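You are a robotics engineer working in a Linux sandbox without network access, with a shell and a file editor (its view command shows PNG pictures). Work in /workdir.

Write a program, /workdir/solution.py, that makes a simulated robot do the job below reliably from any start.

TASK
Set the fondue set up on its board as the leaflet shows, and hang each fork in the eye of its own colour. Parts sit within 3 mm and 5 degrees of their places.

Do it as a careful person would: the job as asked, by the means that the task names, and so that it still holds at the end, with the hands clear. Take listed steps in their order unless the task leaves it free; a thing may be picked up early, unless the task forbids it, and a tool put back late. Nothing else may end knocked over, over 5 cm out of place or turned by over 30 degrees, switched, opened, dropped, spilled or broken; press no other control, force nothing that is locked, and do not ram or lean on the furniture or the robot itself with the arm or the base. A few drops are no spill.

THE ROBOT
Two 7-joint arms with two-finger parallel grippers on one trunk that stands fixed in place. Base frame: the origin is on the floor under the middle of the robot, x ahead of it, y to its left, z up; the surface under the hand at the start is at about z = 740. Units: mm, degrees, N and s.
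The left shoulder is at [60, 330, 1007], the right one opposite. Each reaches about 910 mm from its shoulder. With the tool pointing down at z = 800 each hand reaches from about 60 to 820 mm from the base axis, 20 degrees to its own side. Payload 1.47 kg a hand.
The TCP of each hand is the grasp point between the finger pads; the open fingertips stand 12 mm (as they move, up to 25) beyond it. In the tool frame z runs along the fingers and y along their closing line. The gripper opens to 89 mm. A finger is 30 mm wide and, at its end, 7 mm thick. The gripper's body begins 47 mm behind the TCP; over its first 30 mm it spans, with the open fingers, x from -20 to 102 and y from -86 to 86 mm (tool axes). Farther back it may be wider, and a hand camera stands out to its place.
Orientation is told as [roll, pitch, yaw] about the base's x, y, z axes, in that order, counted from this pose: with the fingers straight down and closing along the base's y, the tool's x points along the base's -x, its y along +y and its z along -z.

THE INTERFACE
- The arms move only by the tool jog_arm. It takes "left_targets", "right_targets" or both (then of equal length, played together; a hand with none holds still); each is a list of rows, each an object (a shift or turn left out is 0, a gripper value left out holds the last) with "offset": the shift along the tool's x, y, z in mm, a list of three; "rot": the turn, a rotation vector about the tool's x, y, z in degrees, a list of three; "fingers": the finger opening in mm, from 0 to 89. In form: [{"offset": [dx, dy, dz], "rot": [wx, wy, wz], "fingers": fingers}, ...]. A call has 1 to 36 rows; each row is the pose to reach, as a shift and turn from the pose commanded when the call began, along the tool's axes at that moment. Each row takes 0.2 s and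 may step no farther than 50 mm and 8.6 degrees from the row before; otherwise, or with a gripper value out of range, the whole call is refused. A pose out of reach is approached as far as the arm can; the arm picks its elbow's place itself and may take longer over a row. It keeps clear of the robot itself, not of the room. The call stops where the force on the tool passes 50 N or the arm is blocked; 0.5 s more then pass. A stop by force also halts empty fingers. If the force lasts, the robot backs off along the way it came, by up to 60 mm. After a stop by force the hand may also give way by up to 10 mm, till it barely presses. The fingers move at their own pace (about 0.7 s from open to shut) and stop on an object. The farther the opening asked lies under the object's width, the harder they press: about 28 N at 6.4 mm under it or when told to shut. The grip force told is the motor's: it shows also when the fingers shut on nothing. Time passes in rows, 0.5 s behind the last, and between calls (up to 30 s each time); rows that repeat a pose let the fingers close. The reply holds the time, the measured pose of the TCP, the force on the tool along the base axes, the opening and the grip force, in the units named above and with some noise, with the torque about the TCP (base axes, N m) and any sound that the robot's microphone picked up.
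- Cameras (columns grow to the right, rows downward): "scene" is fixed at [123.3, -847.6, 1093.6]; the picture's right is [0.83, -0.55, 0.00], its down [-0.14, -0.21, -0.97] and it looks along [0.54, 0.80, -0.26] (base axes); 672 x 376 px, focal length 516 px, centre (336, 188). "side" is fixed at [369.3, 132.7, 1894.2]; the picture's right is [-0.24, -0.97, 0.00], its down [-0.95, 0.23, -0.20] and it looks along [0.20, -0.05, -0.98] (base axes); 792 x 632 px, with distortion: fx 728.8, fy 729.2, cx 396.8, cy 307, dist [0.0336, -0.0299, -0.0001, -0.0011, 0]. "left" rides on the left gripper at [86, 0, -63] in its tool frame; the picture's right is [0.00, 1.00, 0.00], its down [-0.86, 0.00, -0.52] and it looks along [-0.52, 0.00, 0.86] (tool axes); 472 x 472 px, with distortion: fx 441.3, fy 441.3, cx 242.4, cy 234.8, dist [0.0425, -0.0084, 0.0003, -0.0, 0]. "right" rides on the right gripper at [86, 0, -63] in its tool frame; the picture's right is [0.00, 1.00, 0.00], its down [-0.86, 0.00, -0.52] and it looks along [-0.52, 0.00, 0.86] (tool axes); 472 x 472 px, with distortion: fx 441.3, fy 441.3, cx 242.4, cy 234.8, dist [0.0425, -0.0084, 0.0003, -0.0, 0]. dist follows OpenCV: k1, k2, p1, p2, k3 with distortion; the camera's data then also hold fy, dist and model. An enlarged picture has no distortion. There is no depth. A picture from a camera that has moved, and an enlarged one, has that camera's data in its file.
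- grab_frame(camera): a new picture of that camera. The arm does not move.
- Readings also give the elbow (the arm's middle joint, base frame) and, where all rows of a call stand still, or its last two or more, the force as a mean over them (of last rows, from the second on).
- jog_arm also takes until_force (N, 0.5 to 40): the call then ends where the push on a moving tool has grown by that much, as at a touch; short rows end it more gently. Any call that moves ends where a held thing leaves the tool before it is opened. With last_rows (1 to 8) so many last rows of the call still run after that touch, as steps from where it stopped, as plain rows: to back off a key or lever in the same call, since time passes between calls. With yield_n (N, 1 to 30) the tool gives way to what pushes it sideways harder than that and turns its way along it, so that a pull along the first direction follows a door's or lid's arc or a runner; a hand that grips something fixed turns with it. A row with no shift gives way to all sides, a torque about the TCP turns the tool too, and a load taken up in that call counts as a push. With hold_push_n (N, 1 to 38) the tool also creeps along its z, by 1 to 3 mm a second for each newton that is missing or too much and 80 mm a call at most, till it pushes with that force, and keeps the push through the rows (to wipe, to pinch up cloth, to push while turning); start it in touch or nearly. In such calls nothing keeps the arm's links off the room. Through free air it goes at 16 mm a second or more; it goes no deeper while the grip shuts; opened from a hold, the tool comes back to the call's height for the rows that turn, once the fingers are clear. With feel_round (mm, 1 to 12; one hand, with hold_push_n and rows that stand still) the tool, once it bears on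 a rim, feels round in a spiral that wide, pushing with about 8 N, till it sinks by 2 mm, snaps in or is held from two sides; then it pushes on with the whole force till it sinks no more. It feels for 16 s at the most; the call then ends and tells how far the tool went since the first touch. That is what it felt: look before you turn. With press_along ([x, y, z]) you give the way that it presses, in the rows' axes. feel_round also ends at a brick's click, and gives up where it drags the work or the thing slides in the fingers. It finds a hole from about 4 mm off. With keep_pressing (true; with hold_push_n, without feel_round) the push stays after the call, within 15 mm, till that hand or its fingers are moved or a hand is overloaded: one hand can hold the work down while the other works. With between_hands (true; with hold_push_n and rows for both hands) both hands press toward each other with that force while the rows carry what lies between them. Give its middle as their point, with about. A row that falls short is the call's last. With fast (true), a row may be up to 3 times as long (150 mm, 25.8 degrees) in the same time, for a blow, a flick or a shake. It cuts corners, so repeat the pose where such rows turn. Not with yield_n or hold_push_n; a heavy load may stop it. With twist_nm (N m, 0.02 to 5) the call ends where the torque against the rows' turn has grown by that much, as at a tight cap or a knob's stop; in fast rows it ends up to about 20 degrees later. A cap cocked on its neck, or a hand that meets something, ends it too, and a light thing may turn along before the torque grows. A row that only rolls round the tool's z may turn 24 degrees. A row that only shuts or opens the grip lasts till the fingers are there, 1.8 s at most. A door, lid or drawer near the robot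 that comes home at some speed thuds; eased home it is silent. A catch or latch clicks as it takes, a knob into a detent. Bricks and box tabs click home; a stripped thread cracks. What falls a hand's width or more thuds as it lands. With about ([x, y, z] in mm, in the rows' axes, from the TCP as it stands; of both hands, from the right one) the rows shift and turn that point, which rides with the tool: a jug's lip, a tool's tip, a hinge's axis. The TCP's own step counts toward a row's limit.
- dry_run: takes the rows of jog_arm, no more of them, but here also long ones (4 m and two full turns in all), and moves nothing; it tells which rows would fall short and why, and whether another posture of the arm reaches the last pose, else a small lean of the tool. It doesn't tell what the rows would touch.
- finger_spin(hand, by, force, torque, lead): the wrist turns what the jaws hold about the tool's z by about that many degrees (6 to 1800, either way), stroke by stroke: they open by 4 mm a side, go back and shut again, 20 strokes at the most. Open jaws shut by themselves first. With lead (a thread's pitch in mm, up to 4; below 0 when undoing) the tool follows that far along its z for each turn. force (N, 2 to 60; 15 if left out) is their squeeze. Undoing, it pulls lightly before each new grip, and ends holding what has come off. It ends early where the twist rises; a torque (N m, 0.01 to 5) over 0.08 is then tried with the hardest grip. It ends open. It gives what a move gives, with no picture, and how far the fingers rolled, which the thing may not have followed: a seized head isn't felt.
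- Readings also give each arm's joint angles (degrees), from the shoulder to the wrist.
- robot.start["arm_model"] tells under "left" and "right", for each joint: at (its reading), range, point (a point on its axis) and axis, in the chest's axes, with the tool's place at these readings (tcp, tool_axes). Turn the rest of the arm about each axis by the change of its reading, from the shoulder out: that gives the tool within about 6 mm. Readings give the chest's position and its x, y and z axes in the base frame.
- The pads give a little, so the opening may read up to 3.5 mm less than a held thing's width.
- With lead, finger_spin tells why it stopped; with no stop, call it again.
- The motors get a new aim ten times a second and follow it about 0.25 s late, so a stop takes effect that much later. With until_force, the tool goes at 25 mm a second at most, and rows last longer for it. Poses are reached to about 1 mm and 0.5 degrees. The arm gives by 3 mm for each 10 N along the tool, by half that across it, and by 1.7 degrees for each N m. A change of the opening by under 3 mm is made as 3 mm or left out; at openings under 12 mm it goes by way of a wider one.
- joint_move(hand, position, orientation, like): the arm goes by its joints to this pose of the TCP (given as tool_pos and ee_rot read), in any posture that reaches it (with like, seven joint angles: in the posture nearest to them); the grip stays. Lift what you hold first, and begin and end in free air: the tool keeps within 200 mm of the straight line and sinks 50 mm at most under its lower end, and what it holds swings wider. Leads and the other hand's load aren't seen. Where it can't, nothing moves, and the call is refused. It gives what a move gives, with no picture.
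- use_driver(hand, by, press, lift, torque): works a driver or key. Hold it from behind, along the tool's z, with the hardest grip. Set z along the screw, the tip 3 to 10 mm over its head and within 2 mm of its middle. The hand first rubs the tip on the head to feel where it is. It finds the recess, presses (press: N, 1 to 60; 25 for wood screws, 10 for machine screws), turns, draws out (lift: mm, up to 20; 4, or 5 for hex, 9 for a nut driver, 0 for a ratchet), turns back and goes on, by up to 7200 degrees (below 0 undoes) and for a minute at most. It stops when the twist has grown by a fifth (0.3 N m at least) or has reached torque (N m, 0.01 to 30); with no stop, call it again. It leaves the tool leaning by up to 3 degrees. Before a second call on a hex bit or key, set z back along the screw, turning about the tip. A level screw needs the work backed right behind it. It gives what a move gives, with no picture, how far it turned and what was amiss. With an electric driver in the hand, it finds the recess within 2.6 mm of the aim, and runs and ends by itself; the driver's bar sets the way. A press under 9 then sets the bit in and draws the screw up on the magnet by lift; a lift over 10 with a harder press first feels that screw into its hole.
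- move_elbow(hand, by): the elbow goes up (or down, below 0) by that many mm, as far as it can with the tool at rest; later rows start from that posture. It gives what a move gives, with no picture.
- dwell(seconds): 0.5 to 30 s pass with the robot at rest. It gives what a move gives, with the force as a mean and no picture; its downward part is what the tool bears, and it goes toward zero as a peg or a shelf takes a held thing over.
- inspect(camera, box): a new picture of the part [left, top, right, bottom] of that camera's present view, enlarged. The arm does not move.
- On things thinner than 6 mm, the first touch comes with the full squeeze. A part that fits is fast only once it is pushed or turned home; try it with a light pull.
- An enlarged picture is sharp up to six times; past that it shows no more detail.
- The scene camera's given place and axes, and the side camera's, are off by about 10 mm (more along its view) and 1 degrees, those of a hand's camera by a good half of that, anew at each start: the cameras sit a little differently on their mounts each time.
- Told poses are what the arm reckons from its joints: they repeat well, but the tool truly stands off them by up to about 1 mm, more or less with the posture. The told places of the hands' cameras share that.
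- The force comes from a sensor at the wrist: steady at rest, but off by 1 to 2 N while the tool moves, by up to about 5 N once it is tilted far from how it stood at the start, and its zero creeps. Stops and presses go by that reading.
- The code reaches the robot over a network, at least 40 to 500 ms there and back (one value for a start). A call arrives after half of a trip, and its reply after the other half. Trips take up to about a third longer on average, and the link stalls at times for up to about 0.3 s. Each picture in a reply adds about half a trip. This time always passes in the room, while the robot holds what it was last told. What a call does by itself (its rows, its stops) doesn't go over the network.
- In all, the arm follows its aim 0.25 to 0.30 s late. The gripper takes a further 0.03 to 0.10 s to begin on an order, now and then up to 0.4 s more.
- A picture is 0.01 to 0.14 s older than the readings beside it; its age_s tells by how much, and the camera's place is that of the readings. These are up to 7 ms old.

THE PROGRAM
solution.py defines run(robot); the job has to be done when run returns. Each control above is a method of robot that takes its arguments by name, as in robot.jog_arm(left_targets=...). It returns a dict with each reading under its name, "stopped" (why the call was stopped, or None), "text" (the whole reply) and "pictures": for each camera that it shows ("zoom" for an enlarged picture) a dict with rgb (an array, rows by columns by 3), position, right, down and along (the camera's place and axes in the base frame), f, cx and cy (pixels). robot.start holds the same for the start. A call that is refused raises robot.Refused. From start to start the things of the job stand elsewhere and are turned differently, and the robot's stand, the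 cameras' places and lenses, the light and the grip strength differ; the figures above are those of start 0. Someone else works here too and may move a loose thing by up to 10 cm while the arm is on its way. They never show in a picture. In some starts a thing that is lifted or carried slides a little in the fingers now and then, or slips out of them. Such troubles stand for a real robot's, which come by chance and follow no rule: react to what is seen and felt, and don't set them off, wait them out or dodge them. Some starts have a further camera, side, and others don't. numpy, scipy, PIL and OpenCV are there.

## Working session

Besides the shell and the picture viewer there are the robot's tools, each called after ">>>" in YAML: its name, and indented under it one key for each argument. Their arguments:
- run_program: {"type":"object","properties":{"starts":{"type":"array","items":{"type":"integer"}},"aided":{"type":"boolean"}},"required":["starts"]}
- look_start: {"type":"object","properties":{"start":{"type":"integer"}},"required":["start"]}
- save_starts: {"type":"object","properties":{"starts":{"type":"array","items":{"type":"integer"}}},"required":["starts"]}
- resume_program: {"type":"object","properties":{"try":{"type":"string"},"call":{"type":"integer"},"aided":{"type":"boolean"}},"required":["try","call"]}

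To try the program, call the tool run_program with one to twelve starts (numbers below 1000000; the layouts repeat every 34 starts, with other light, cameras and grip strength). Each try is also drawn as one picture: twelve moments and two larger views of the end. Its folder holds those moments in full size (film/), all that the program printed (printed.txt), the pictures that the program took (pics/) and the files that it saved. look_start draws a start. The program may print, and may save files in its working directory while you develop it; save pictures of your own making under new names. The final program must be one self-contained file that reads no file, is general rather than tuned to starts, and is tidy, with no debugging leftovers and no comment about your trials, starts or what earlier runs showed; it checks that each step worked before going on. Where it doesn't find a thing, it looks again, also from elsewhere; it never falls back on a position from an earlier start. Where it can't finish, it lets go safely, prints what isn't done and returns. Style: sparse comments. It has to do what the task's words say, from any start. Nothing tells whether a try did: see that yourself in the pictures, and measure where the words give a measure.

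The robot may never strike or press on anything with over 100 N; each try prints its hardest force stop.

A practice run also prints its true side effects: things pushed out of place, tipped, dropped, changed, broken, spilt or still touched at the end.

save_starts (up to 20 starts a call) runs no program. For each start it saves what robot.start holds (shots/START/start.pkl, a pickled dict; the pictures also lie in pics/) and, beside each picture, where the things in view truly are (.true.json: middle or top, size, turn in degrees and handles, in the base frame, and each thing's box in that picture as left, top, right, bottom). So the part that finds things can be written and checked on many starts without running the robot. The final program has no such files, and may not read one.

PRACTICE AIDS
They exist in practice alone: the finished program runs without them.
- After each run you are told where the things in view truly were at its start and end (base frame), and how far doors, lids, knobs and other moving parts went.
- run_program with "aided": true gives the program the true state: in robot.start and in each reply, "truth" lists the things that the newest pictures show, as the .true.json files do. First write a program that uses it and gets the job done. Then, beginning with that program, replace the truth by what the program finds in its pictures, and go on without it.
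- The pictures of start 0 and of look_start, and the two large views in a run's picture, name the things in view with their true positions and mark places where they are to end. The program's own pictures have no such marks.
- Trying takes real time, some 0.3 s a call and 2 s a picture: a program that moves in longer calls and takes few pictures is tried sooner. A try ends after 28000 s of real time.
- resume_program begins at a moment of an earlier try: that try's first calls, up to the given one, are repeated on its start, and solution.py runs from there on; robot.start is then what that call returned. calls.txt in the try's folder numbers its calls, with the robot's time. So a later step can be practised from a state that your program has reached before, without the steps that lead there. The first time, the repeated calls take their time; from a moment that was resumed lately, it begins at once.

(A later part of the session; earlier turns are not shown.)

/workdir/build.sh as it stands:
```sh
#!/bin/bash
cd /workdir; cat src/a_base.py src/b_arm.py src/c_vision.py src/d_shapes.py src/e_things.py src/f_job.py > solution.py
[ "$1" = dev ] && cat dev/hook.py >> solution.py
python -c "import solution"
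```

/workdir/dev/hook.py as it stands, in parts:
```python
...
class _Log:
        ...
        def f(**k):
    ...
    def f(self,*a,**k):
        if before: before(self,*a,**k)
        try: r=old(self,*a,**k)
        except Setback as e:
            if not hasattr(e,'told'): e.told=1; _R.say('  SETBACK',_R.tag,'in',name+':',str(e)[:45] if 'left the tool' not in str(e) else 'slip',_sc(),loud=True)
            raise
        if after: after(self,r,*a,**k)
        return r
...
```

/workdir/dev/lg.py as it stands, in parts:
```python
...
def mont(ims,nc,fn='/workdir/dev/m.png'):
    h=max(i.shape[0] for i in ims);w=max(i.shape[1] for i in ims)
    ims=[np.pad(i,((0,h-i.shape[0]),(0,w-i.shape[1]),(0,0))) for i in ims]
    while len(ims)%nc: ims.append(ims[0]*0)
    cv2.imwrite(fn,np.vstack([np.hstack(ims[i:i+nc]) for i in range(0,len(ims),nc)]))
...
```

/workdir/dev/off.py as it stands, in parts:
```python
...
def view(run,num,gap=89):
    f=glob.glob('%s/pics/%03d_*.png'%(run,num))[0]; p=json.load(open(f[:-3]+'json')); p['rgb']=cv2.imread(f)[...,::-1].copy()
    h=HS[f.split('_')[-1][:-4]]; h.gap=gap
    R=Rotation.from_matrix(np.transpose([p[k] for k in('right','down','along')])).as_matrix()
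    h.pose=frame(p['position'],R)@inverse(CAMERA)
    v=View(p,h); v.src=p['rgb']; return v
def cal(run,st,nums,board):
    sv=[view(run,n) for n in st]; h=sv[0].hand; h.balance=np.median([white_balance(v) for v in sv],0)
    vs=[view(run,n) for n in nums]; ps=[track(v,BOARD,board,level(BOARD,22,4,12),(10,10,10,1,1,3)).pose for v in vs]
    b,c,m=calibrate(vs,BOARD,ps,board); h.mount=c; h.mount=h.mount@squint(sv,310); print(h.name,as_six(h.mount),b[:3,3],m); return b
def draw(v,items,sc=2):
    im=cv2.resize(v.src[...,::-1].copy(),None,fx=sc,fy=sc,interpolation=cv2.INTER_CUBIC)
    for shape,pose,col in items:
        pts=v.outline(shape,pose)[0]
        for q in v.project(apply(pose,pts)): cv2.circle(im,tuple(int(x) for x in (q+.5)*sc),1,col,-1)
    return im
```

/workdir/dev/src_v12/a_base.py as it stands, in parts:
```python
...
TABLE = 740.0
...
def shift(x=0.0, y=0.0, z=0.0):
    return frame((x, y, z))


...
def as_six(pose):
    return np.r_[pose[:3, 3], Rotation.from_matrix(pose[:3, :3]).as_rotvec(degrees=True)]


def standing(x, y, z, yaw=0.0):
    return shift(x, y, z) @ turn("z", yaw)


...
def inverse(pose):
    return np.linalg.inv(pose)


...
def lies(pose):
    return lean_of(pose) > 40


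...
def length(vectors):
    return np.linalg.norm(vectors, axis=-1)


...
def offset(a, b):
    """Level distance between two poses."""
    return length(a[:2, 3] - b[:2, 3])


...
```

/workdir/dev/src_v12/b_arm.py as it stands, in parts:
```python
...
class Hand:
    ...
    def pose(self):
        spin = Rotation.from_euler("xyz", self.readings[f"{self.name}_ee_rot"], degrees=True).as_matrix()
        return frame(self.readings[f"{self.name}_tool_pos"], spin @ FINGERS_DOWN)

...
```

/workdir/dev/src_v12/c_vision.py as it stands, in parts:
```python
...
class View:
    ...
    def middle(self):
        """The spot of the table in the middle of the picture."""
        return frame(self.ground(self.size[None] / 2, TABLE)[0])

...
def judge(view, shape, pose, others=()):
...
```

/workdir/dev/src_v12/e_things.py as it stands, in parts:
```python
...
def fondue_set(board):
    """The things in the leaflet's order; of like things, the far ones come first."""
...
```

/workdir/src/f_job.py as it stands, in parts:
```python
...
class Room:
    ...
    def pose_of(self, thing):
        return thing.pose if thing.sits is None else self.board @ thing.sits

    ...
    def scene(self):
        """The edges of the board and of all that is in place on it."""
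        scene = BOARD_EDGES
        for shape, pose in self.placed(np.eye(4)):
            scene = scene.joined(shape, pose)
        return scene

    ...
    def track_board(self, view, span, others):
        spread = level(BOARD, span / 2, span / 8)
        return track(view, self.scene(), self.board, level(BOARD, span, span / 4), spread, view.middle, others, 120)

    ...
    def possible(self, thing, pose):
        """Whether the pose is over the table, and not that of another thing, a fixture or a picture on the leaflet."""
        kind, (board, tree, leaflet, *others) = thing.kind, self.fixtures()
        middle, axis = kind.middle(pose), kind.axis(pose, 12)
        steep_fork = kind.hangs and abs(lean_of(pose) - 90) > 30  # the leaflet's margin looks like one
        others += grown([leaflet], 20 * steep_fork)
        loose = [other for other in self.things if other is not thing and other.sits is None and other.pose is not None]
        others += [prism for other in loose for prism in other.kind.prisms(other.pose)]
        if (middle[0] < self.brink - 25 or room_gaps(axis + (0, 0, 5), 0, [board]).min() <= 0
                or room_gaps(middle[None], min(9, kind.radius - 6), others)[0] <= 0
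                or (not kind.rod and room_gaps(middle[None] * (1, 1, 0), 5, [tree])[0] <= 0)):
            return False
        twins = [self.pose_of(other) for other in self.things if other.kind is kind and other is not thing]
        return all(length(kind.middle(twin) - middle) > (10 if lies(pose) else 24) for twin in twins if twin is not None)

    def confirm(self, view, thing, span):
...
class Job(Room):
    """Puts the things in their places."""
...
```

View /workdir/dev/m.png

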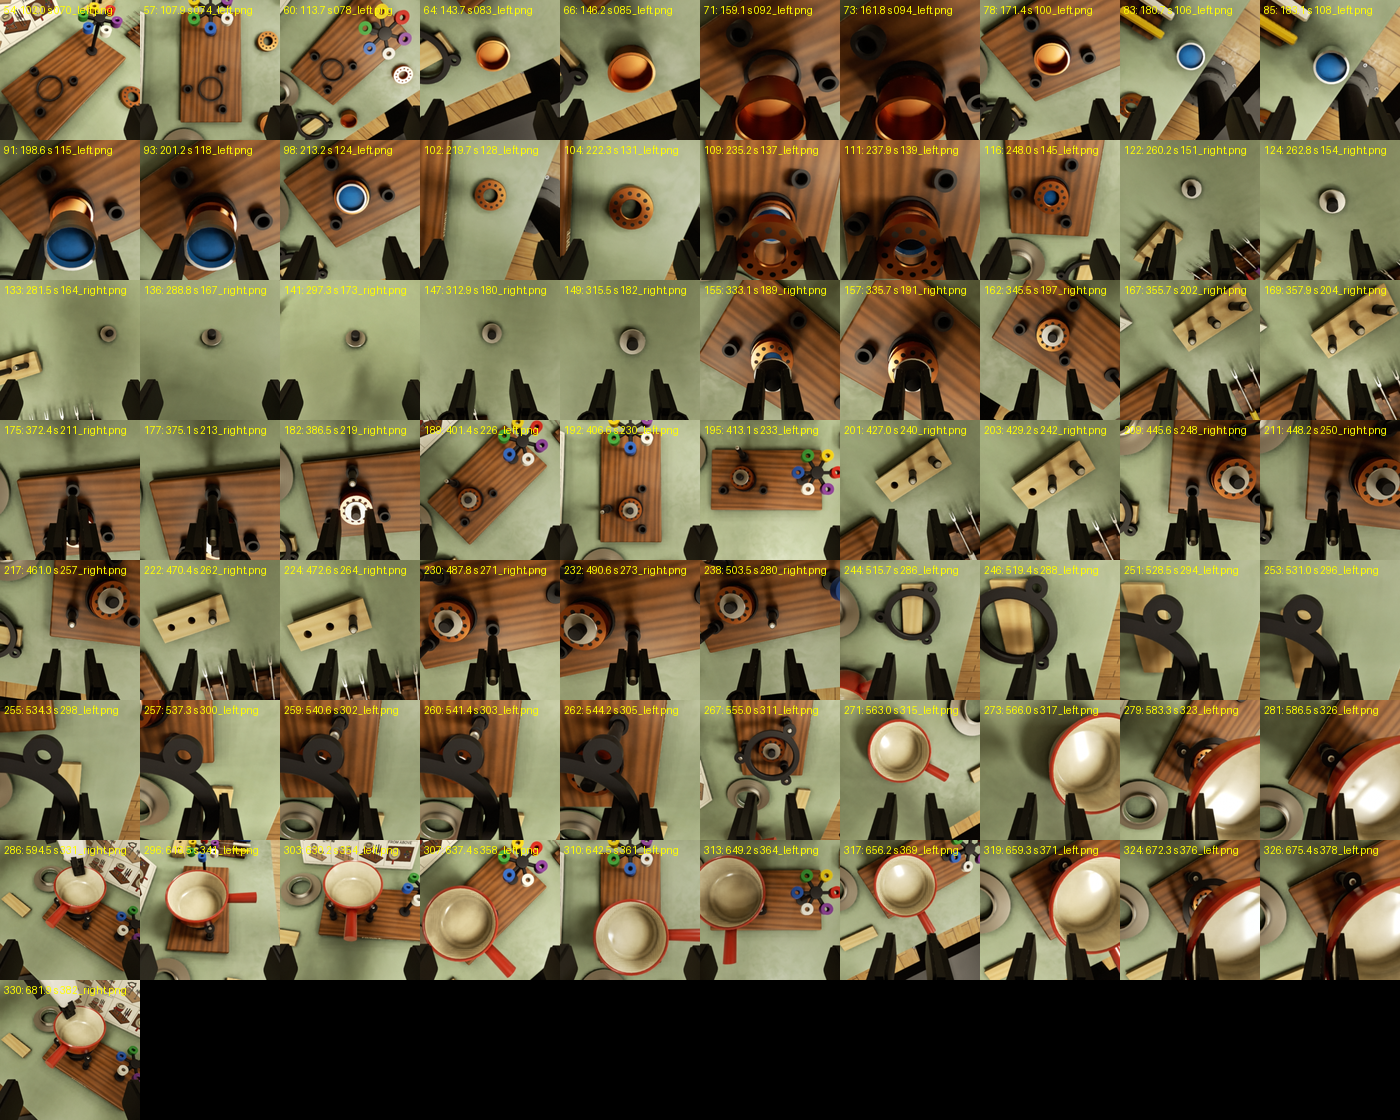

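```bash
cd /workdir; python - <<'E'
p='src/f_job.py'; s=open(p).read()
a='''        twins = [self.pose_of(other) for other in self.things if other.kind is kind and other is not thing]
        return all(length(kind.middle(twin) - middle) > (10 if lies(pose) else 24) for twin in twins if twin is not None)
'''
b='''        twins = [self.pose_of(other) for other in self.things if other.kind is kind and other is not thing]
        return all(twin is None or length(kind.middle(twin) - middle) > (10 if lies(pose) else 24) for twin in twins)
'''
assert a in s; open(p,'w').write(s.replace(a,b))
E
awk 'length>120' src/*.py; ./build.sh; sed -n 120,134p runs/053_start769/calls.txt | tr '\n' ';'; cat > dev/r5.py <<'E'
from off import *
import lg
np.set_printoptions(precision=2,suppress=True,linewidth=190)
run='/workdir/runs/053_start769'
fs=sorted([f for f in glob.glob(run+'/pics/*.png') if '000_' not in f]); N=[(int(f.split('/')[-1][:3]),f.split('_')[-1][:-4]) for f in fs]; print(N[:24])
B=standing(525,-57,TABLE,-85)@shift(100)
for h in('right','left'):
    n=[k for k,x in N if x==h]; b=cal(run,n[:4],n[4:9],B)
r=Job.__new__(Job); r.board=b; r.things=fondue_set(b); r.board_in_doubt=False
ims=[]
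for n,k,gap in((211,4,11.5),(213,4,11.5),(219,4,21.5),(248,5,11.5),(345,8,89),(354,8,89),(341,8,89)):
    if n not in dict(N): continue
    for i,t in enumerate(r.things): t.sits=t.place if i<k else None
    t=r.things[k]; v=view(run,n,gap); r.board=b; o=[(t.kind.shape,b@t.place)]
    s=r.track_board(v,6,o); print(n,'%.2f'%s.edges,as_six(inverse(b)@s.pose),offset(s.pose@inverse(b)@v.middle,v.middle),'at known %.2f'%judge(v,r.scene(),b,o).edges)
    ims.append(draw(v,[(r.scene(),b,(255,0,0)),(r.scene(),s.pose,(0,255,0))],1.5))
lg.mont([ims[2],ims[-1]],2)
E
cd dev; python r5.py
```

```text
120 258.3 s jog_arm;121 259.8 s jog_arm;122 260.2 s grab_frame;123 262.4 s jog_arm;124 262.8 s grab_frame;125 264.6 s jog_arm;126 268.1 s jog_arm;127 269.7 s jog_arm;128 271.0 s jog_arm;129 274.9 s jog_arm;130 277.6 s joint_move;131 279.4 s jog_arm;132 281.1 s jog_arm;133 281.5 s grab_frame;134 286.7 s joint_move;[(5, 'left'), (9, 'left'), (13, 'left'), (16, 'left'), (21, 'right'), (25, 'right'), (29, 'right'), (33, 'right'), (37, 'right'), (41, 'right'), (45, 'right'), (49, 'right'), (53, 'right'), (61, 'left'), (65, 'left'), (70, 'left'), (74, 'left'), (78, 'left'), (83, 'left'), (85, 'left'), (92, 'left'), (94, 'left'), (100, 'left'), (106, 'left')]
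right [-0.95 -0.22 -7.02 -0.03  0.01 -0.23] [ 531.47 -157.19  740.  ] 0.4316196791616012
left [ 1.38 -1.53  1.55  0.51 -0.3  -0.11] [ 532.33 -155.83  740.  ] 0.34902229343916036
211 0.49 [ 1.14 -1.37 -0.    0.    0.    0.57] 3.1131273250029916 at known 0.30
213 0.51 [ 0.17 -3.1   0.   -0.   -0.   -0.18] 2.6010196395661693 at known 0.33
219 0.67 [ 0.8  -0.73  0.   -0.   -0.    0.4 ] 2.033284192946357 at known 0.44
248 0.64 [ 1.21 -0.45 -0.   -0.    0.    0.44] 2.6216262776391646 at known 0.34
354 0.51 [ 0.11 -1.41 -0.   -0.    0.   -0.05] 1.264972481408349 at known 0.43
341 0.73 [-0.61 -0.31 -0.    0.    0.    0.09] 0.7501181388426968 at known 0.69
```

View /workdir/dev/m.png

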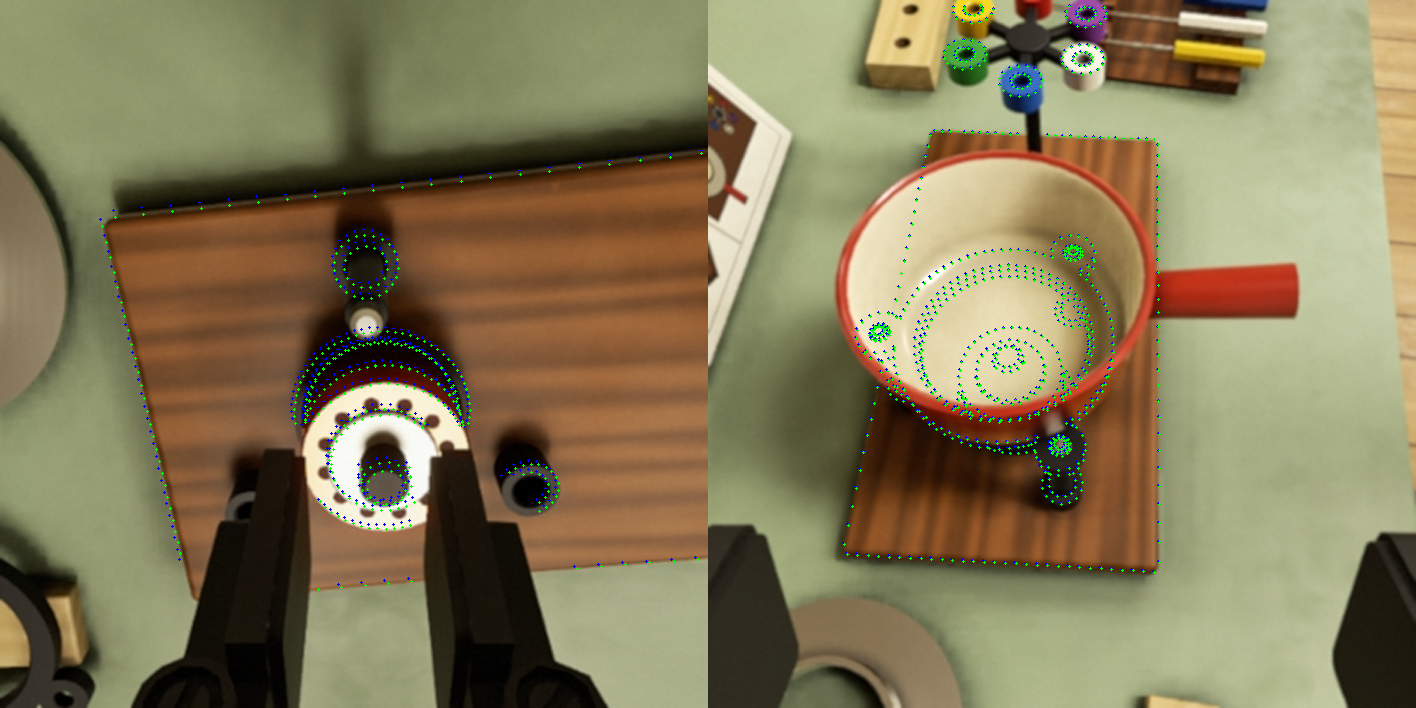

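```bash
cd /workdir; cat src/a_base.py; cat src/b_arm.py
```

```text
"""Sets up the fondue set on its board and hangs each fork in the eye of its colour.

Lengths are in mm and angles in degrees. Poses are 4 x 4 matrices in the base frame.
"""
import itertools
from contextlib import suppress
from copy import copy
from dataclasses import dataclass, field, replace
from functools import cache, cached_property, partial

import cv2
import numpy as np
from scipy.optimize import least_squares
from scipy.spatial.transform import Rotation

TABLE = 740.0


class Setback(Exception):
    """A step did not work; it may be tried again."""


class OutOfReach(Setback):
    """An arm does not get where it should; it has not touched anything."""


class DeadEnd(Setback):
    """Trying again is unlikely to help."""


# ---------------------------------------------------------------- poses

def frame(position=(0, 0, 0), rotation=None):
    pose = np.eye(4)
    pose[:3, 3] = position
    if rotation is not None:
        pose[:3, :3] = rotation
    return pose


def shift(x=0.0, y=0.0, z=0.0):
    return frame((x, y, z))


def turn(axis, angle):
    c, s = np.cos(np.radians(angle)), np.sin(np.radians(angle))
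    i, j = {"x": (1, 2), "y": (2, 0), "z": (0, 1)}[axis]
    pose = np.eye(4)
    pose[i, i], pose[i, j], pose[j, i], pose[j, j] = c, -s, s, c
    return pose


def nudge(sixes):
    """The pose for a shift and a rotation vector, or a stack of poses for a stack of them."""
    poses = np.tile(np.eye(4), sixes.shape[:-1] + (1, 1))
    poses[..., :3, :3] = Rotation.from_rotvec(sixes[..., 3:], degrees=True).as_matrix()
    poses[..., :3, 3] = sixes[..., :3]
    return poses


def as_six(pose):
    return np.r_[pose[:3, 3], Rotation.from_matrix(pose[:3, :3]).as_rotvec(degrees=True)]


def standing(x, y, z, yaw=0.0):
    return shift(x, y, z) @ turn("z", yaw)


def pointing(bearing, tilt):
    """Fingers down, then tilted towards the bearing; the camera is on that side."""
    return turn("z", bearing) @ turn("y", -tilt) @ turn("x", 180)


def at_height(pose, z):
    return shift(z=z - pose[2, 3]) @ pose


def inverse(pose):
    return np.linalg.inv(pose)


def apply(pose, points):
    return np.asarray(points, float) @ np.swapaxes(pose[..., :3, :3], -1, -2) + pose[..., None, :3, 3]


def yaw_of(pose):
    return np.degrees(np.arctan2(-pose[0, 1], pose[1, 1]))


def lean_of(pose):
    return np.degrees(np.arccos(np.clip(pose[2, 2], -1, 1)))


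def lies(pose):
    return lean_of(pose) > 40


def unrolled(pose):
    """The pose turned about its own z so that its x points as far up as it can."""
    return pose @ turn("z", np.degrees(np.arctan2(pose[2, 1], pose[2, 0])))


def turned_like(place, pose, period):
    """The place, in that one of its equal turns that is nearest to the pose."""
    swing = yaw_of(pose) - yaw_of(place)
    return place @ turn("z", swing - wrap(swing, period) if period else swing)


def wrap(angle, period=360.0):
    return (angle + period / 2) % period - period / 2


def length(vectors):
    return np.linalg.norm(vectors, axis=-1)


def unit(vectors):
    return vectors / (length(vectors)[..., None] + 1e-9)


def apart(a, b):
    six = as_six(inverse(a) @ b)
    return length(six[:3]), length(six[3:])


def offset(a, b):
    """Level distance between two poses."""
    return length(a[:2, 3] - b[:2, 3])


def between(a, b, shares):
    """Poses on the straight way from a to b; both may be stacks of poses."""
    shares = np.asarray(shares, float)[:, None]
    spin = Rotation.from_matrix(np.swapaxes(a[..., :3, :3], -1, -2) @ b[..., :3, :3]).as_rotvec()
    spins = spin[..., None, :] * shares
    poses = np.zeros(spins.shape[:-1] + (4, 4))
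    turns = Rotation.from_rotvec(spins.reshape(-1, 3)).as_matrix().reshape(spins.shape + (3,))
    poses[..., :3, :3] = a[..., None, :3, :3] @ turns
    poses[..., 3] = a[..., None, :, 3] + (b - a)[..., None, :, 3] * shares
    return poses


# ---------------------------------------------------------------- arms

FINGERS_DOWN = np.diag([-1.0, 1.0, -1.0])
AMPLE = 30.0  # a margin beyond this earns a plan nothing more
FINGER_BALLS = 12


def fingertip(opening):
    """How far the fingertips stand beyond the TCP."""
    return np.interp(opening, (0, 12, 30, 47, 60, 75, 89), (24.1, 24.8, 24.4, 23.1, 20.8, 17.1, 12.4))


def tool_balls(opening):
    """Balls (x, y, z, radius) that cover the gripper; the fingers' come first."""
    tip, half = fingertip(opening), opening / 2
    finger = ((11.5, 3.5, 4, 4), (8, 7, 21, 8), (6, 11, 42, 11))
    balls = [(i * x, j * (half + y), tip - z, r) for x, y, z, r in finger for i in (1, -1) for j in (1, -1)]
    balls += [(0, j * (30 + 0.42 * opening), -62, 21) for j in (1, -1)]
    balls += [(0, 0, -68, 22), (0, 28, -105, 38), (0, -28, -105, 38), (-42, 0, -100, 30),
              (88, 0, -66, 22), (56, 0, -98, 16), (0, 0, -165, 48), (0, 0, -240, 52)]
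    return np.array(balls)


def prism(pose, top, radius=0.0, half=(0.0, 0.0), lean=0.0):
    """An obstacle that rises from the table: a rounded rectangle, which may lean along its x."""
    return np.array([pose[0, 3], pose[1, 3], np.radians(yaw_of(pose)), *half, radius, top, lean])


def rod(a, b, radius, top):
    way = (b - a)[:2]
    return np.array([*(a + b)[:2] / 2, np.arctan2(way[1], way[0]), length(way) / 2, 0, radius, top, 0])


def grown(obstacles, wider, higher=0.0):
    return [obstacle + (0, 0, 0, 0, 0, wider, higher, 0) for obstacle in obstacles]


def room_gaps(centres, radii, obstacles):
    x, y, z = np.moveaxis(centres.astype(np.float32), -1, 0)
    gaps = np.full(x.shape, 500, np.float32)
    for cx, cy, yaw, half_x, half_y, radius, top, lean in np.float32(obstacles):
        c, s, dx, dy = np.cos(yaw), np.sin(yaw), x - cx, y - cy
        u = np.abs(c * dx + s * dy - lean * (np.clip(z, TABLE, top) - TABLE)) - half_x
        v = np.abs(c * dy - s * dx) - half_y
        side = np.hypot(np.maximum(u, 0), np.maximum(v, 0)) - radius
        gaps = np.minimum(gaps, np.hypot(np.maximum(side, 0), np.maximum(z - top, 0)))
    return gaps - radii


def tool_gap(poses, opening, obstacles):
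    """Clearance of the gripper. The fingers are meant to come near things, and so count less."""
    balls = tool_balls(opening)
    centres = apply(poses, balls[:, :3])
    gaps = room_gaps(centres, balls[:, 3], obstacles)
    body = np.minimum(gaps, centres[..., 2] - balls[:, 3] - TABLE)[..., FINGER_BALLS:]
    return np.minimum(4 * gaps[..., :FINGER_BALLS].min(-1), 1.5 * body.min(-1))


def segment_gaps(points, a, b):
    along = np.clip(((points - a) * (b - a)).sum(-1) / ((b - a) ** 2).sum(-1), 0, 1)
    return length(points - a - along[..., None] * (b - a))


class Chain:
    """The joints of one arm; every method takes a batch of postures (radians)."""

    def __init__(self, model, chest):
        self.zero = np.radians(model["at"])
        self.low, self.high = np.radians(model["range"]).T
        self.points = apply(chest, model["point"])
        self.axes = unit(np.array(model["axis"]) @ chest[:3, :3].T)
        self.tool = chest @ frame(model["tcp"], Rotation.from_matrix(np.transpose(model["tool_axes"])).as_matrix())
        self.skews = [np.cross(np.eye(3), axis) for axis in self.axes]

    def forward(self, q):
        spin, move = np.tile(np.eye(3), (len(q), 1, 1)), np.zeros((len(q), 3))
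        axes, joints = np.zeros((2, len(q), 7, 3))
        for i, skew in enumerate(self.skews):
            axes[:, i], joints[:, i] = spin @ self.axes[i], spin @ self.points[i] + move
            angle = (q[:, i] - self.zero[i])[:, None, None]
            spin = spin @ (np.eye(3) + np.sin(angle) * skew + (1 - np.cos(angle)) * (skew @ skew))
            move = joints[:, i] - spin @ self.points[i]
        poses = np.tile(np.eye(4), (len(q), 1, 1))
        poses[:, :3, :3], poses[:, :3, 3] = spin @ self.tool[:3, :3], spin @ self.tool[:3, 3] + move
        jacobians = np.concatenate([np.cross(axes, poses[:, None, :3, 3] - joints) / 1000, axes], 2)
        return poses, np.swapaxes(jacobians, 1, 2), joints

    def solve(self, q, goals, steps):
        """Least joint motion towards the goals, which is also how the arm follows rows."""
        for _ in range(steps):
            poses, jac, _ = self.forward(q)
            spins = goals[..., :3, :3] @ np.swapaxes(poses[:, :3, :3], 1, 2)
            error = np.c_[(goals[..., :3, 3] - poses[:, :3, 3]) / 1000, Rotation.from_matrix(spins).as_rotvec()]
            back = np.swapaxes(jac, 1, 2)
            step = (back @ np.linalg.solve(jac @ back + 1e-5 * np.eye(6), error[..., None]))[..., 0]
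            q = np.clip(q + step / np.maximum(1, np.abs(step).max(1, keepdims=True) / 0.5), self.low, self.high)
        return q, length(error) < 2e-3

    def limb_balls(self, joints):
        elbow, wrist = joints[:, 3:4], joints[:, 4:5]
        shares = np.array([0, 0.3, 0.55, 0.8, 1])[:, None]
        return elbow + (wrist - elbow) * shares, np.array([62, 70, 60, 45, 50.0])

    def own_gap(self, poses, joints, balls):
        """Clearance of the wrist, the gripper and its load from the rest of this arm."""
        limbs, radii = self.limb_balls(joints)
        centres = np.concatenate([apply(poses, balls[:, :3]), limbs[:, 3:]], 1)
        radii = np.r_[balls[:, 3], radii[3:]]
        shoulder = joints[:, :1]
        foot = segment_gaps(centres, shoulder - (0, 0, 300), shoulder) - radii - 68
        upper = segment_gaps(centres, shoulder, joints[:, 2:3]) - radii - 55
        fore = segment_gaps(centres, joints[:, 3:4], joints[:, 4:5]) - radii - 42
        fore = fore[:, :-2][:, balls[:, 2] > -150]
        return np.minimum(np.minimum(foot, upper).min(1), fore.min(1))

    def margin(self, q, opening, obstacles):
        poses, jac, joints = self.forward(q)
        limits = np.degrees(np.minimum(q - self.low, self.high - q).min(1))
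        ease = np.sqrt(np.abs(np.linalg.eigvalsh(jac @ np.swapaxes(jac, 1, 2))[:, 0]))
        limbs, radii = self.limb_balls(joints)
        room = room_gaps(limbs, radii, obstacles).min(1)
        above = (limbs[..., 2] - radii).min(1) - TABLE - 80
        own = self.own_gap(poses, joints, tool_balls(opening))
        return np.min([2.5 * limits, 450 * ease, room - 10, above, own], 0)


@dataclass
class Plan:
    hand: "Hand"
    choice: object
    posture: np.ndarray
    margin: float = 0.0
    score: float = 0.0


class Hand:
    """One arm with its gripper and camera."""

    def __init__(self, robot, readings, name):
        self.robot, self.readings, self.name = robot, readings, name
        self.side = 1 if name == "left" else -1
        chest = frame(readings["chest position"], np.transpose(readings["chest axes"]))
        self.chain = Chain(readings["arm_model"][name], chest)
        self.shoulder = self.chain.points[0]
        self.aim = self.pose
        self.opening = self.gap
        self.width = 0.0  # of what it is meant to hold
        self.mount = np.eye(4)
        self.balance = np.ones(3, np.float32)
        self.other = None

    @property
    def pose(self):
        spin = Rotation.from_euler("xyz", self.readings[f"{self.name}_ee_rot"], degrees=True).as_matrix()
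        return frame(self.readings[f"{self.name}_tool_pos"], spin @ FINGERS_DOWN)

    @property
    def posture(self):
        return np.radians(self.readings[f"{self.name}_joint angles"])

    @property
    def gap(self):
        return self.readings[f"{self.name}_finger_gap"]

    @property
    def busy(self):
        return self.opening == 0

    @property
    def pinches(self):
        return self.busy and self.gap > 1.5

    @property
    def holds(self):
        return self.pinches and abs(self.gap - self.width) < 4.5

    def bearing(self, pose):
        return np.degrees(np.arctan2(pose[1, 3] - self.shoulder[1], pose[0, 3] - self.shoulder[0]))

    def call(self, control, **arguments):
        try:
            reply = getattr(self.robot, control)(**arguments)
        except self.robot.Refused as refusal:
            raise Setback(f"{control} was refused: {refusal}") from None
        self.readings.update({key: value for key, value in reply.items() if key.startswith(("left_", "right_"))})
        return reply

    def follow(self, poses, **options):
        """Runs through the poses; gives why it stopped, or None."""
        size = 36 if options else 22
        for first in range(0, len(poses), size):
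            batch = poses[first:first + size]
            sixes = [as_six(inverse(self.aim) @ pose) for pose in batch]
            rows = [{"offset": six[:3].tolist(), "rot": six[3:].tolist()} for six in sixes]
            stopped = self.call("jog_arm", **{f"{self.name}_targets": rows}, **options)["stopped"]
            self.aim = batch[-1]
            if stopped:
                self.aim = self.pose
                return stopped
        return None

    def move(self, *goals, pace=40.0):
        """Straight moves through free air."""
        poses = [self.aim]
        for goal in goals:
            distance, angle = apart(poses[-1], goal)
            count = int(1.3 * max(distance / pace, angle / min(8, pace / 4))) + 1
            shares = np.arange(1, count + 1) / count
            poses += list(between(poses[-1], goal, shares - 0.045 * np.sin(2 * np.pi * shares)))
        stopped = self.follow(poses[1:] + [poses[-1]] * 2)
        distance, angle = apart(self.pose, goals[-1])
        if stopped:
            raise Setback(stopped)
        if distance > 6 or angle > 3:
            self.aim = self.pose
            raise OutOfReach(f"the {self.name} hand fell short by {distance:.0f} mm and {angle:.0f} degrees")
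        self.aim = between(self.aim, self.pose, [0.3])[0]

    def feel(self, goal, force, pace=2.0):
        """A slow straight move that ends at a touch; tells whether it touched."""
        distance, angle = apart(self.aim, goal)
        count = int(max(distance / pace, angle / 2)) + 1
        poses = list(between(self.aim, goal, np.arange(1, count + 1) / count))
        return self.follow(poses + [goal] * 2, until_force=force) is not None

    def look(self, box=None):
        if box is None:
            return View(self.call("grab_frame", camera=self.name)["pictures"][self.name], self)
        return View(self.call("inspect", camera=self.name, box=box)["pictures"]["zoom"], self)

    def fingers(self, opening):
        self.opening = float(np.clip(opening, 0, 89))
        self.call("jog_arm", **{f"{self.name}_targets": [{"fingers": self.opening}]})

    def seeds(self, goals):
        """Postures from which to search for each goal: the elbow swung both ways, the wrist both ways."""
        bearings = np.arctan2(goals[:, 1, 3] - self.shoulder[1], goals[:, 0, 3] - self.shoulder[0])
        rolls = bearings - np.arctan2(goals[:, 1, 0], goals[:, 0, 0])
        shapes = [(-0.9 * swing, -0.2, swing, 1.9, flip, 1.1 if flip == 0 else -0.8, flip)
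                  for swing in (0, 0.6, -0.6, 1.3, -1.3) for flip in (0, 2.6, -2.6)]
        q = np.tile(shapes, (len(goals), 1, 1))
        q[..., 0] += bearings[:, None]
        q[..., 6] = wrap(q[..., 6] + rolls[:, None], 2 * np.pi)
        return np.concatenate([np.clip(q, self.chain.low, self.chain.high),
                               np.tile(self.posture, (len(goals), 1, 1))], 1)

    def rate(self, paths, opening, obstacles):
        """For each path of poses: the best posture to begin with, and the least margin along it."""
        seeds = self.seeds(paths[:, 0])
        owner = np.repeat(np.arange(len(paths)), seeds.shape[1])
        first, reached = self.chain.solve(seeds.reshape(-1, 7), paths[owner, 0], 16)
        q, margins = first.copy(), np.where(reached, AMPLE, -1.0)
        for step in range(paths.shape[1]):
            live = margins > 0
            if not live.any():
                break
            q[live], reached = self.chain.solve(q[live], paths[owner[live], step], 4)
            here = np.where(reached, self.chain.margin(q[live], opening, obstacles), -1)
            margins[live] = np.minimum(margins[live], here)
        detour = length(first - self.posture) + 2 * np.abs(first[:, 2]) + np.abs(first[:, 4])
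        best = (margins - 0.8 * detour).reshape(len(paths), -1).argmax(1) + np.arange(len(paths)) * seeds.shape[1]
        return first[best], margins[best], 0.8 * detour[best]

    def way_gap(self, q, load, obstacles, brink):
        poses, _, joints = self.chain.forward(q)
        balls = np.vstack([tool_balls(max(self.opening, self.gap)), load])
        limbs, radii = self.chain.limb_balls(joints)
        centres, radii = np.concatenate([apply(poses, balls[:, :3]), limbs], 1), np.r_[balls[:, 3], radii]
        room = np.minimum(room_gaps(centres, radii, obstacles), centres[..., 2] - radii - TABLE - 60)
        headroom = np.maximum(1330 - centres[..., 2], 620 - centres[..., 0]) + 60 - radii
        other = (length(centres[:, :, None] - self.other.balls()[:, :3]) - self.other.balls()[:, 3]).min(2) - radii
        over = apply(poses, load[:, :3])[..., 0].min(1, initial=1000) - brink
        return np.min([*np.min([room, headroom, other], 2), over, self.chain.own_gap(poses, joints, balls) + 20], 0)

    def balls(self):
        poses, _, joints = self.chain.forward(self.posture[None])
        tool, (limbs, radii) = tool_balls(89)[FINGER_BALLS - 4:], self.chain.limb_balls(joints)
        return np.vstack([np.c_[apply(poses[0], tool[:, :3]), tool[:, 3]], np.c_[limbs[0], radii],
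                          np.r_[self.shoulder, 80], np.r_[joints[0, :3:2].mean(0), 70]])

    def prisms(self):
        """What the other arm has to keep out of; an arm that is not busy will make way."""
        limbs = [prism(shift(x, y), z + radius, radius) for x, y, z, radius in self.balls()] if self.busy else []
        return limbs + [prism(frame(self.shoulder), self.shoulder[2] + 200, 110)]

    def way_up(self, q, *surroundings):
        """How far the tool has to rise from this posture to be in free air, and the posture there."""
        lifts = np.arange(0, 161, 20)
        goals = np.array([shift(z=lift) for lift in lifts]) @ self.chain.forward(q[None])[0]
        postures, reached = self.chain.solve(np.tile(q, (len(lifts), 1)), goals, 8)
        merits = np.minimum(self.way_gap(postures, *surroundings), 35) - lifts / 20
        best = (merits - 1000 * ~reached).argmax()
        return lifts[best], postures[best]

    def travel(self, goal, obstacles, load=np.zeros((0, 4)), brink=0.0):
        """Goes by the joints, round the obstacles, to a posture or the free air over it; loads stay over the table."""
        lift = self.way_up(self.posture, load, obstacles, brink)[0]
        if lift:
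            with suppress(OutOfReach):
                self.move(shift(z=lift) @ self.aim)
        start, goal, shares = self.posture, self.way_up(goal, load, obstacles, brink)[1], np.linspace(0, 1, 13)[:, None]
        wanted = min(40, self.way_gap(np.array([start, goal]), load, obstacles, brink).min() - 4)
        random = np.random.default_rng(0)
        routes = []
        for spread in (0, 0.25, 0.5, 0.8):
            vias = (start + goal) / 2 + spread * random.normal(size=(90 if spread else 1, 7))
            vias = np.clip(vias, self.chain.low + 0.1, self.chain.high - 0.1)[:, None]
            ways = np.concatenate([start + (vias - start) * shares, vias + (goal - vias) * shares[1:]], 1)
            gaps = self.way_gap(ways.reshape(-1, 7), load, obstacles, brink).reshape(len(ways), -1).min(1)
            lengths = length(np.diff(ways, axis=1)).sum(1)
            routes += [(min(gap, wanted), -far, way) for gap, far, way in zip(gaps, lengths, ways)]
            gap, _, way = max(routes, key=lambda route: route[:2])
            if gap >= wanted:
                break
        if gap < min(15, wanted):
            raise OutOfReach(f"the {self.name} arm has no free way")
        self.hop(way)

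    def hop(self, way):
        poses = self.chain.forward(way)[0]
        line = np.linspace(0, 1, len(way))[:, None]
        straight = np.abs(way - way[0] - (way[-1] - way[0]) * line).max() < 0.03
        bulge = segment_gaps(poses[:, :3, 3], poses[0, :3, 3], poses[-1, :3, 3] + 0.01).max()
        sag = min(poses[0, 2, 3], poses[-1, 2, 3]) - poses[:, 2, 3].min()
        if len(way) < 3 or (straight and bulge < 90 and sag < 25):
            angles = Rotation.from_matrix(poses[-1, :3, :3] @ FINGERS_DOWN).as_euler("xyz", degrees=True)
            try:
                stopped = self.call("joint_move", hand=self.name, position=poses[-1, :3, 3].tolist(),
                                    orientation=angles.tolist(), like=np.degrees(way[-1]).tolist())["stopped"]
            except Setback:
                if len(way) < 3:
                    return self.move(poses[-1])
            else:
                self.aim = self.pose if stopped else poses[-1]
                if stopped:
                    raise Setback(stopped)
                return
        self.hop(way[:len(way) // 2 + 1])
        self.hop(way[len(way) // 2:])


def worth(margin):
    return np.minimum(margin, AMPLE) - 2 * np.maximum(0, 10 - margin)


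def choose(options, steps, opening, obstacles):
    """The best plan among options (cost, hand, choice, key poses); None if none will do."""
    best = None
    for hand in dict.fromkeys(option[1] for option in options):
        own = [option for option in options if option[1] is hand]
        keys = np.array([option[3] for option in own])
        stretch = length(apply(keys, [(0, 0, -247)])[..., 0, :] - hand.shoulder).max(1)
        near = np.flatnonzero(stretch < 720)
        if not len(near):
            continue
        keys = keys[near]
        legs = [between(keys[:, i], keys[:, i + 1], np.arange(1, n + 1) / n) for i, n in enumerate(steps)]
        paths = np.concatenate([keys[:, :1]] + legs, 1)
        around = obstacles + hand.other.prisms()
        gaps = tool_gap(paths, opening, around).min(1)
        costs = np.array([own[i][0] for i in near])
        hopes = worth(gaps) + worth((716 - stretch[near]) * 1.2) - costs
        order = [i for i in np.argsort(-hopes, kind="stable") if gaps[i] > 2]
        for first in range(0, min(len(order), 320), 40):
            batch = order[first:first + 40]
            if best and best.score + 6 >= hopes[batch[0]]:
                break
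            postures, margins, detours = hand.rate(paths[batch], opening, around)
            for i, posture, margin, detour in zip(batch, postures, margins, detours):
                score = worth(gaps[i]) + worth(margin) - costs[i] - detour
                if margin > 2 and (best is None or score > best.score):
                    best = Plan(hand, own[near[i]][2], posture, min(margin, gaps[i]), score)
    return best
```

```bash
cd /workdir; sed -n 1,20p src/c_vision.py; sed -n 1,60p src/d_shapes.py; python - <<'E'
import ast,re,collections
s=open('/workdir/solution.py').read(); t=ast.parse(s)
names=[n.name for n in ast.walk(t) if isinstance(n,(ast.FunctionDef,ast.ClassDef))]
for n in t.body:
    if isinstance(n,ast.Assign):
        for x in ast.walk(n.targets[0]):
            if isinstance(x,ast.Name): names.append(x.id)
    if isinstance(n,(ast.Import,ast.ImportFrom)): names+=[a.asname or a.name for a in n.names]
print([n for n in names if len(re.findall(r'\b'+n+r'\b',s))<2])
E
```

```text
# ---------------------------------------------------------------- vision

CAMERA = shift(86, 0, -63) @ turn("y", -31.11) @ turn("z", 90)
UNSEEN = 0.3  # the score of an edge point that a picture does not show


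def ramp(values, zero, one):
    return np.clip((values - zero) / (one - zero), 0, 1)


def sample(image, pixels, mode=cv2.INTER_LINEAR):
    flat = np.float32(pixels).reshape(-1, 2)
    padded = np.resize(flat, (-(-len(flat) // 512) * 512 or 512, 2)).reshape(-1, 512, 2)
    values = cv2.remap(image, padded, None, mode, borderMode=cv2.BORDER_REPLICATE)
    return values.reshape(-1, *image.shape[2:])[:len(flat)].reshape(*pixels.shape[:-1], *image.shape[2:])


def circle(radius, z, count, x=0.0, y=0.0):
    angles = 2 * np.pi * (np.arange(count) + 0.5) / count

# ---------------------------------------------------------------- the set

def spot(angle, radius, x=0.0):
    return x + radius * np.cos(np.radians(angle)), radius * np.sin(np.radians(angle))


def discs(z, *radii, count=8, at=(0, 0)):
    return np.vstack([circle(radius, z, count, *at) for radius in radii])


def upright(radius, low, high):
    return radius, (0, 0, low), (0, 0, high)


def polygon(corners):
    return list(zip(corners, np.roll(corners, 1, 0)))


FINGERTIPS = Shape(lines=[np.multiply(line, (1, side, 1)) for side in (1, -1) for line in (
    [(-10, 44.5, 9.9), (12.5, 44.5, 9.9)], [(12.6, 48, 12.4), (12.6, 52.5, 12.4)],
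    [(-12.6, 44.5, 7.9), (-13.5, 44.5, -2.1)])])

# The board's frame lies on the table under the fork tree; x points away from the stove, y to the back.
STOVE_X = -162.0
BOARD_TOP = 20.0
SOCKETS = [spot(angle, 62, STOVE_X) for angle in (90, 210, 330)]
EYES = {colour: spot(60 * i, 36) for i, colour in enumerate(("red", "yellow", "green", "blue", "white", "purple"))}
EYE_TOP = 145.0
LUGS = [spot(angle, 62) for angle in (90, 210, 330)]
RACK = 21.0  # the height of the forks' axes as they are laid out

BOARD = Shape(
    rims=[(34.3, 25, STOVE_X, 0), (30, 26, STOVE_X, 0)]
    + [(radius, 38, *at) for at in SOCKETS for radius in (11, 7.3)]
    + [(radius, EYE_TOP, *at) for at in EYES.values() for radius in (11.1, 5.2)],
    lines=polygon([(55, 85, 19), (55, -85, 19), (-255, -85, 19), (-255, 85, 19)]),
    tubes=[(0, 11, 20, 38, *at) for at in SOCKETS] + [(0, 11, 131, EYE_TOP, *at) for at in EYES.values()]
    + [(0, 26, 133, 143), (0, 6, 20, 133)],
    paint=[("dark", discs(EYE_TOP, 6, count=5))]
    + [(colour, discs(EYE_TOP, 8, count=5, at=at)) for colour, at in EYES.items()],
    reach=60)
BOARD_EDGES = replace(BOARD, paint=[])
EYE_RIMS = Backdrop(np.vstack([circle(11.1, EYE_TOP, 48, *at) for at in EYES.values()]))
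BOWL = Shape(
    rims=[(29, 26), (26, 26), (29, 1)], tubes=[(25, 29, 0, 26), (0, 29, 0, 3)], walls=[upright(29, 1, 25)],
    paint=[("not table", discs(24, 6, 24)), ("wood", discs(24, 8, 20)), ("table", discs(8, 38, count=12))])
TIN = Shape(
    rims=[(23.5, 32), (20.4, 32), (23.5, 1)], tubes=[(0, 23.5, 0, 32)], walls=[upright(23.5, 1, 31)],
    paint=[("not table", discs(31, 6, 18)), ("blue", discs(28, 4, 12)), ("table", discs(10, 34, count=12))])
COVER = Shape(
    rims=[(28, 14), (13.7, 14), (29, 0.2)], tubes=[(13, 28.6, 0, 14)], walls=[upright(29, 1, 13)],
    paint=[("not table", discs(14, 17, 26)), ("wood", discs(14, 16.5, 26)), ("not wood", discs(7, 4)),
           ("table", discs(5, 37, count=12))])
SNUFFER = Shape(
    rims=[(18.2, 9), (18.9, 6), (6.1, 24), (7.9, 22), (12, 1.4)], walls=[upright(7.9, 10, 22), upright(12, 1.5, 5.5)],
    tubes=[(0, 18.7, 5.8, 8.8), (0, 7.8, 8, 22.3), (0, 11.9, 1.3, 6.5)],
    paint=[("dark", discs(20, 2, 6)), ("not table", discs(8, 14)), ("table", discs(3, 27, count=12))])
LEG = Shape(
    rims=[(2.5, 80), (4, 78.3), (4, 70), (5.8, 70), (5.9, 1.2)], tubes=[(0, 5.8, 0, 70), (0, 3.9, 70, 78.3)],
['run']
```

```bash
cd /workdir; ./build.sh; cp solution.py dev/final_v13.py; rm -rf dev/src_v13; cp -r src dev/src_v13; diff dev/final_v12.py solution.py
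```

```text
1084c1084
<     rims=[(66.1, 66), (61.7, 65.5), (60, 19.5)],
---
>     rims=[(66.1, 66), (61.7, 65.5), (59.6, 19.5)],
1632c1632
<             merit = (finding.seen.edges + 0.1 * seated) * 0.85 ** let_downs
---
>             merit = (finding.seen.edges + 0.1 * seated) * 0.85 ** max(let_downs - 1, 0)
1727,1728c1727,1728
<         return not any(other.kind is kind and length(kind.middle(self.board @ other.sits) - middle) < 10
<                        for other in self.things if other.sits is not None)
---
>         twins = [self.pose_of(other) for other in self.things if other.kind is kind and other is not thing]
>         return all(twin is None or length(kind.middle(twin) - middle) > (10 if lies(pose) else 24) for twin in twins)
1734,1735c1734,1735
<         alright = seen.edges > 0.4 if seen.paint > 0.5 else seen.edges > 0.7 and not thing.kind.hangs
<         if not alright or self.oriented([view], thing.kind, seen.pose, 0.15) is not seen.pose:
---
>         needed = min(0.4, 1.32 - seen.paint) if seen.paint > 0.5 else 1 if thing.kind.hangs else 0.7
>         if seen.edges < needed or self.oriented([view], thing.kind, seen.pose, 0.15) is not seen.pose:
```

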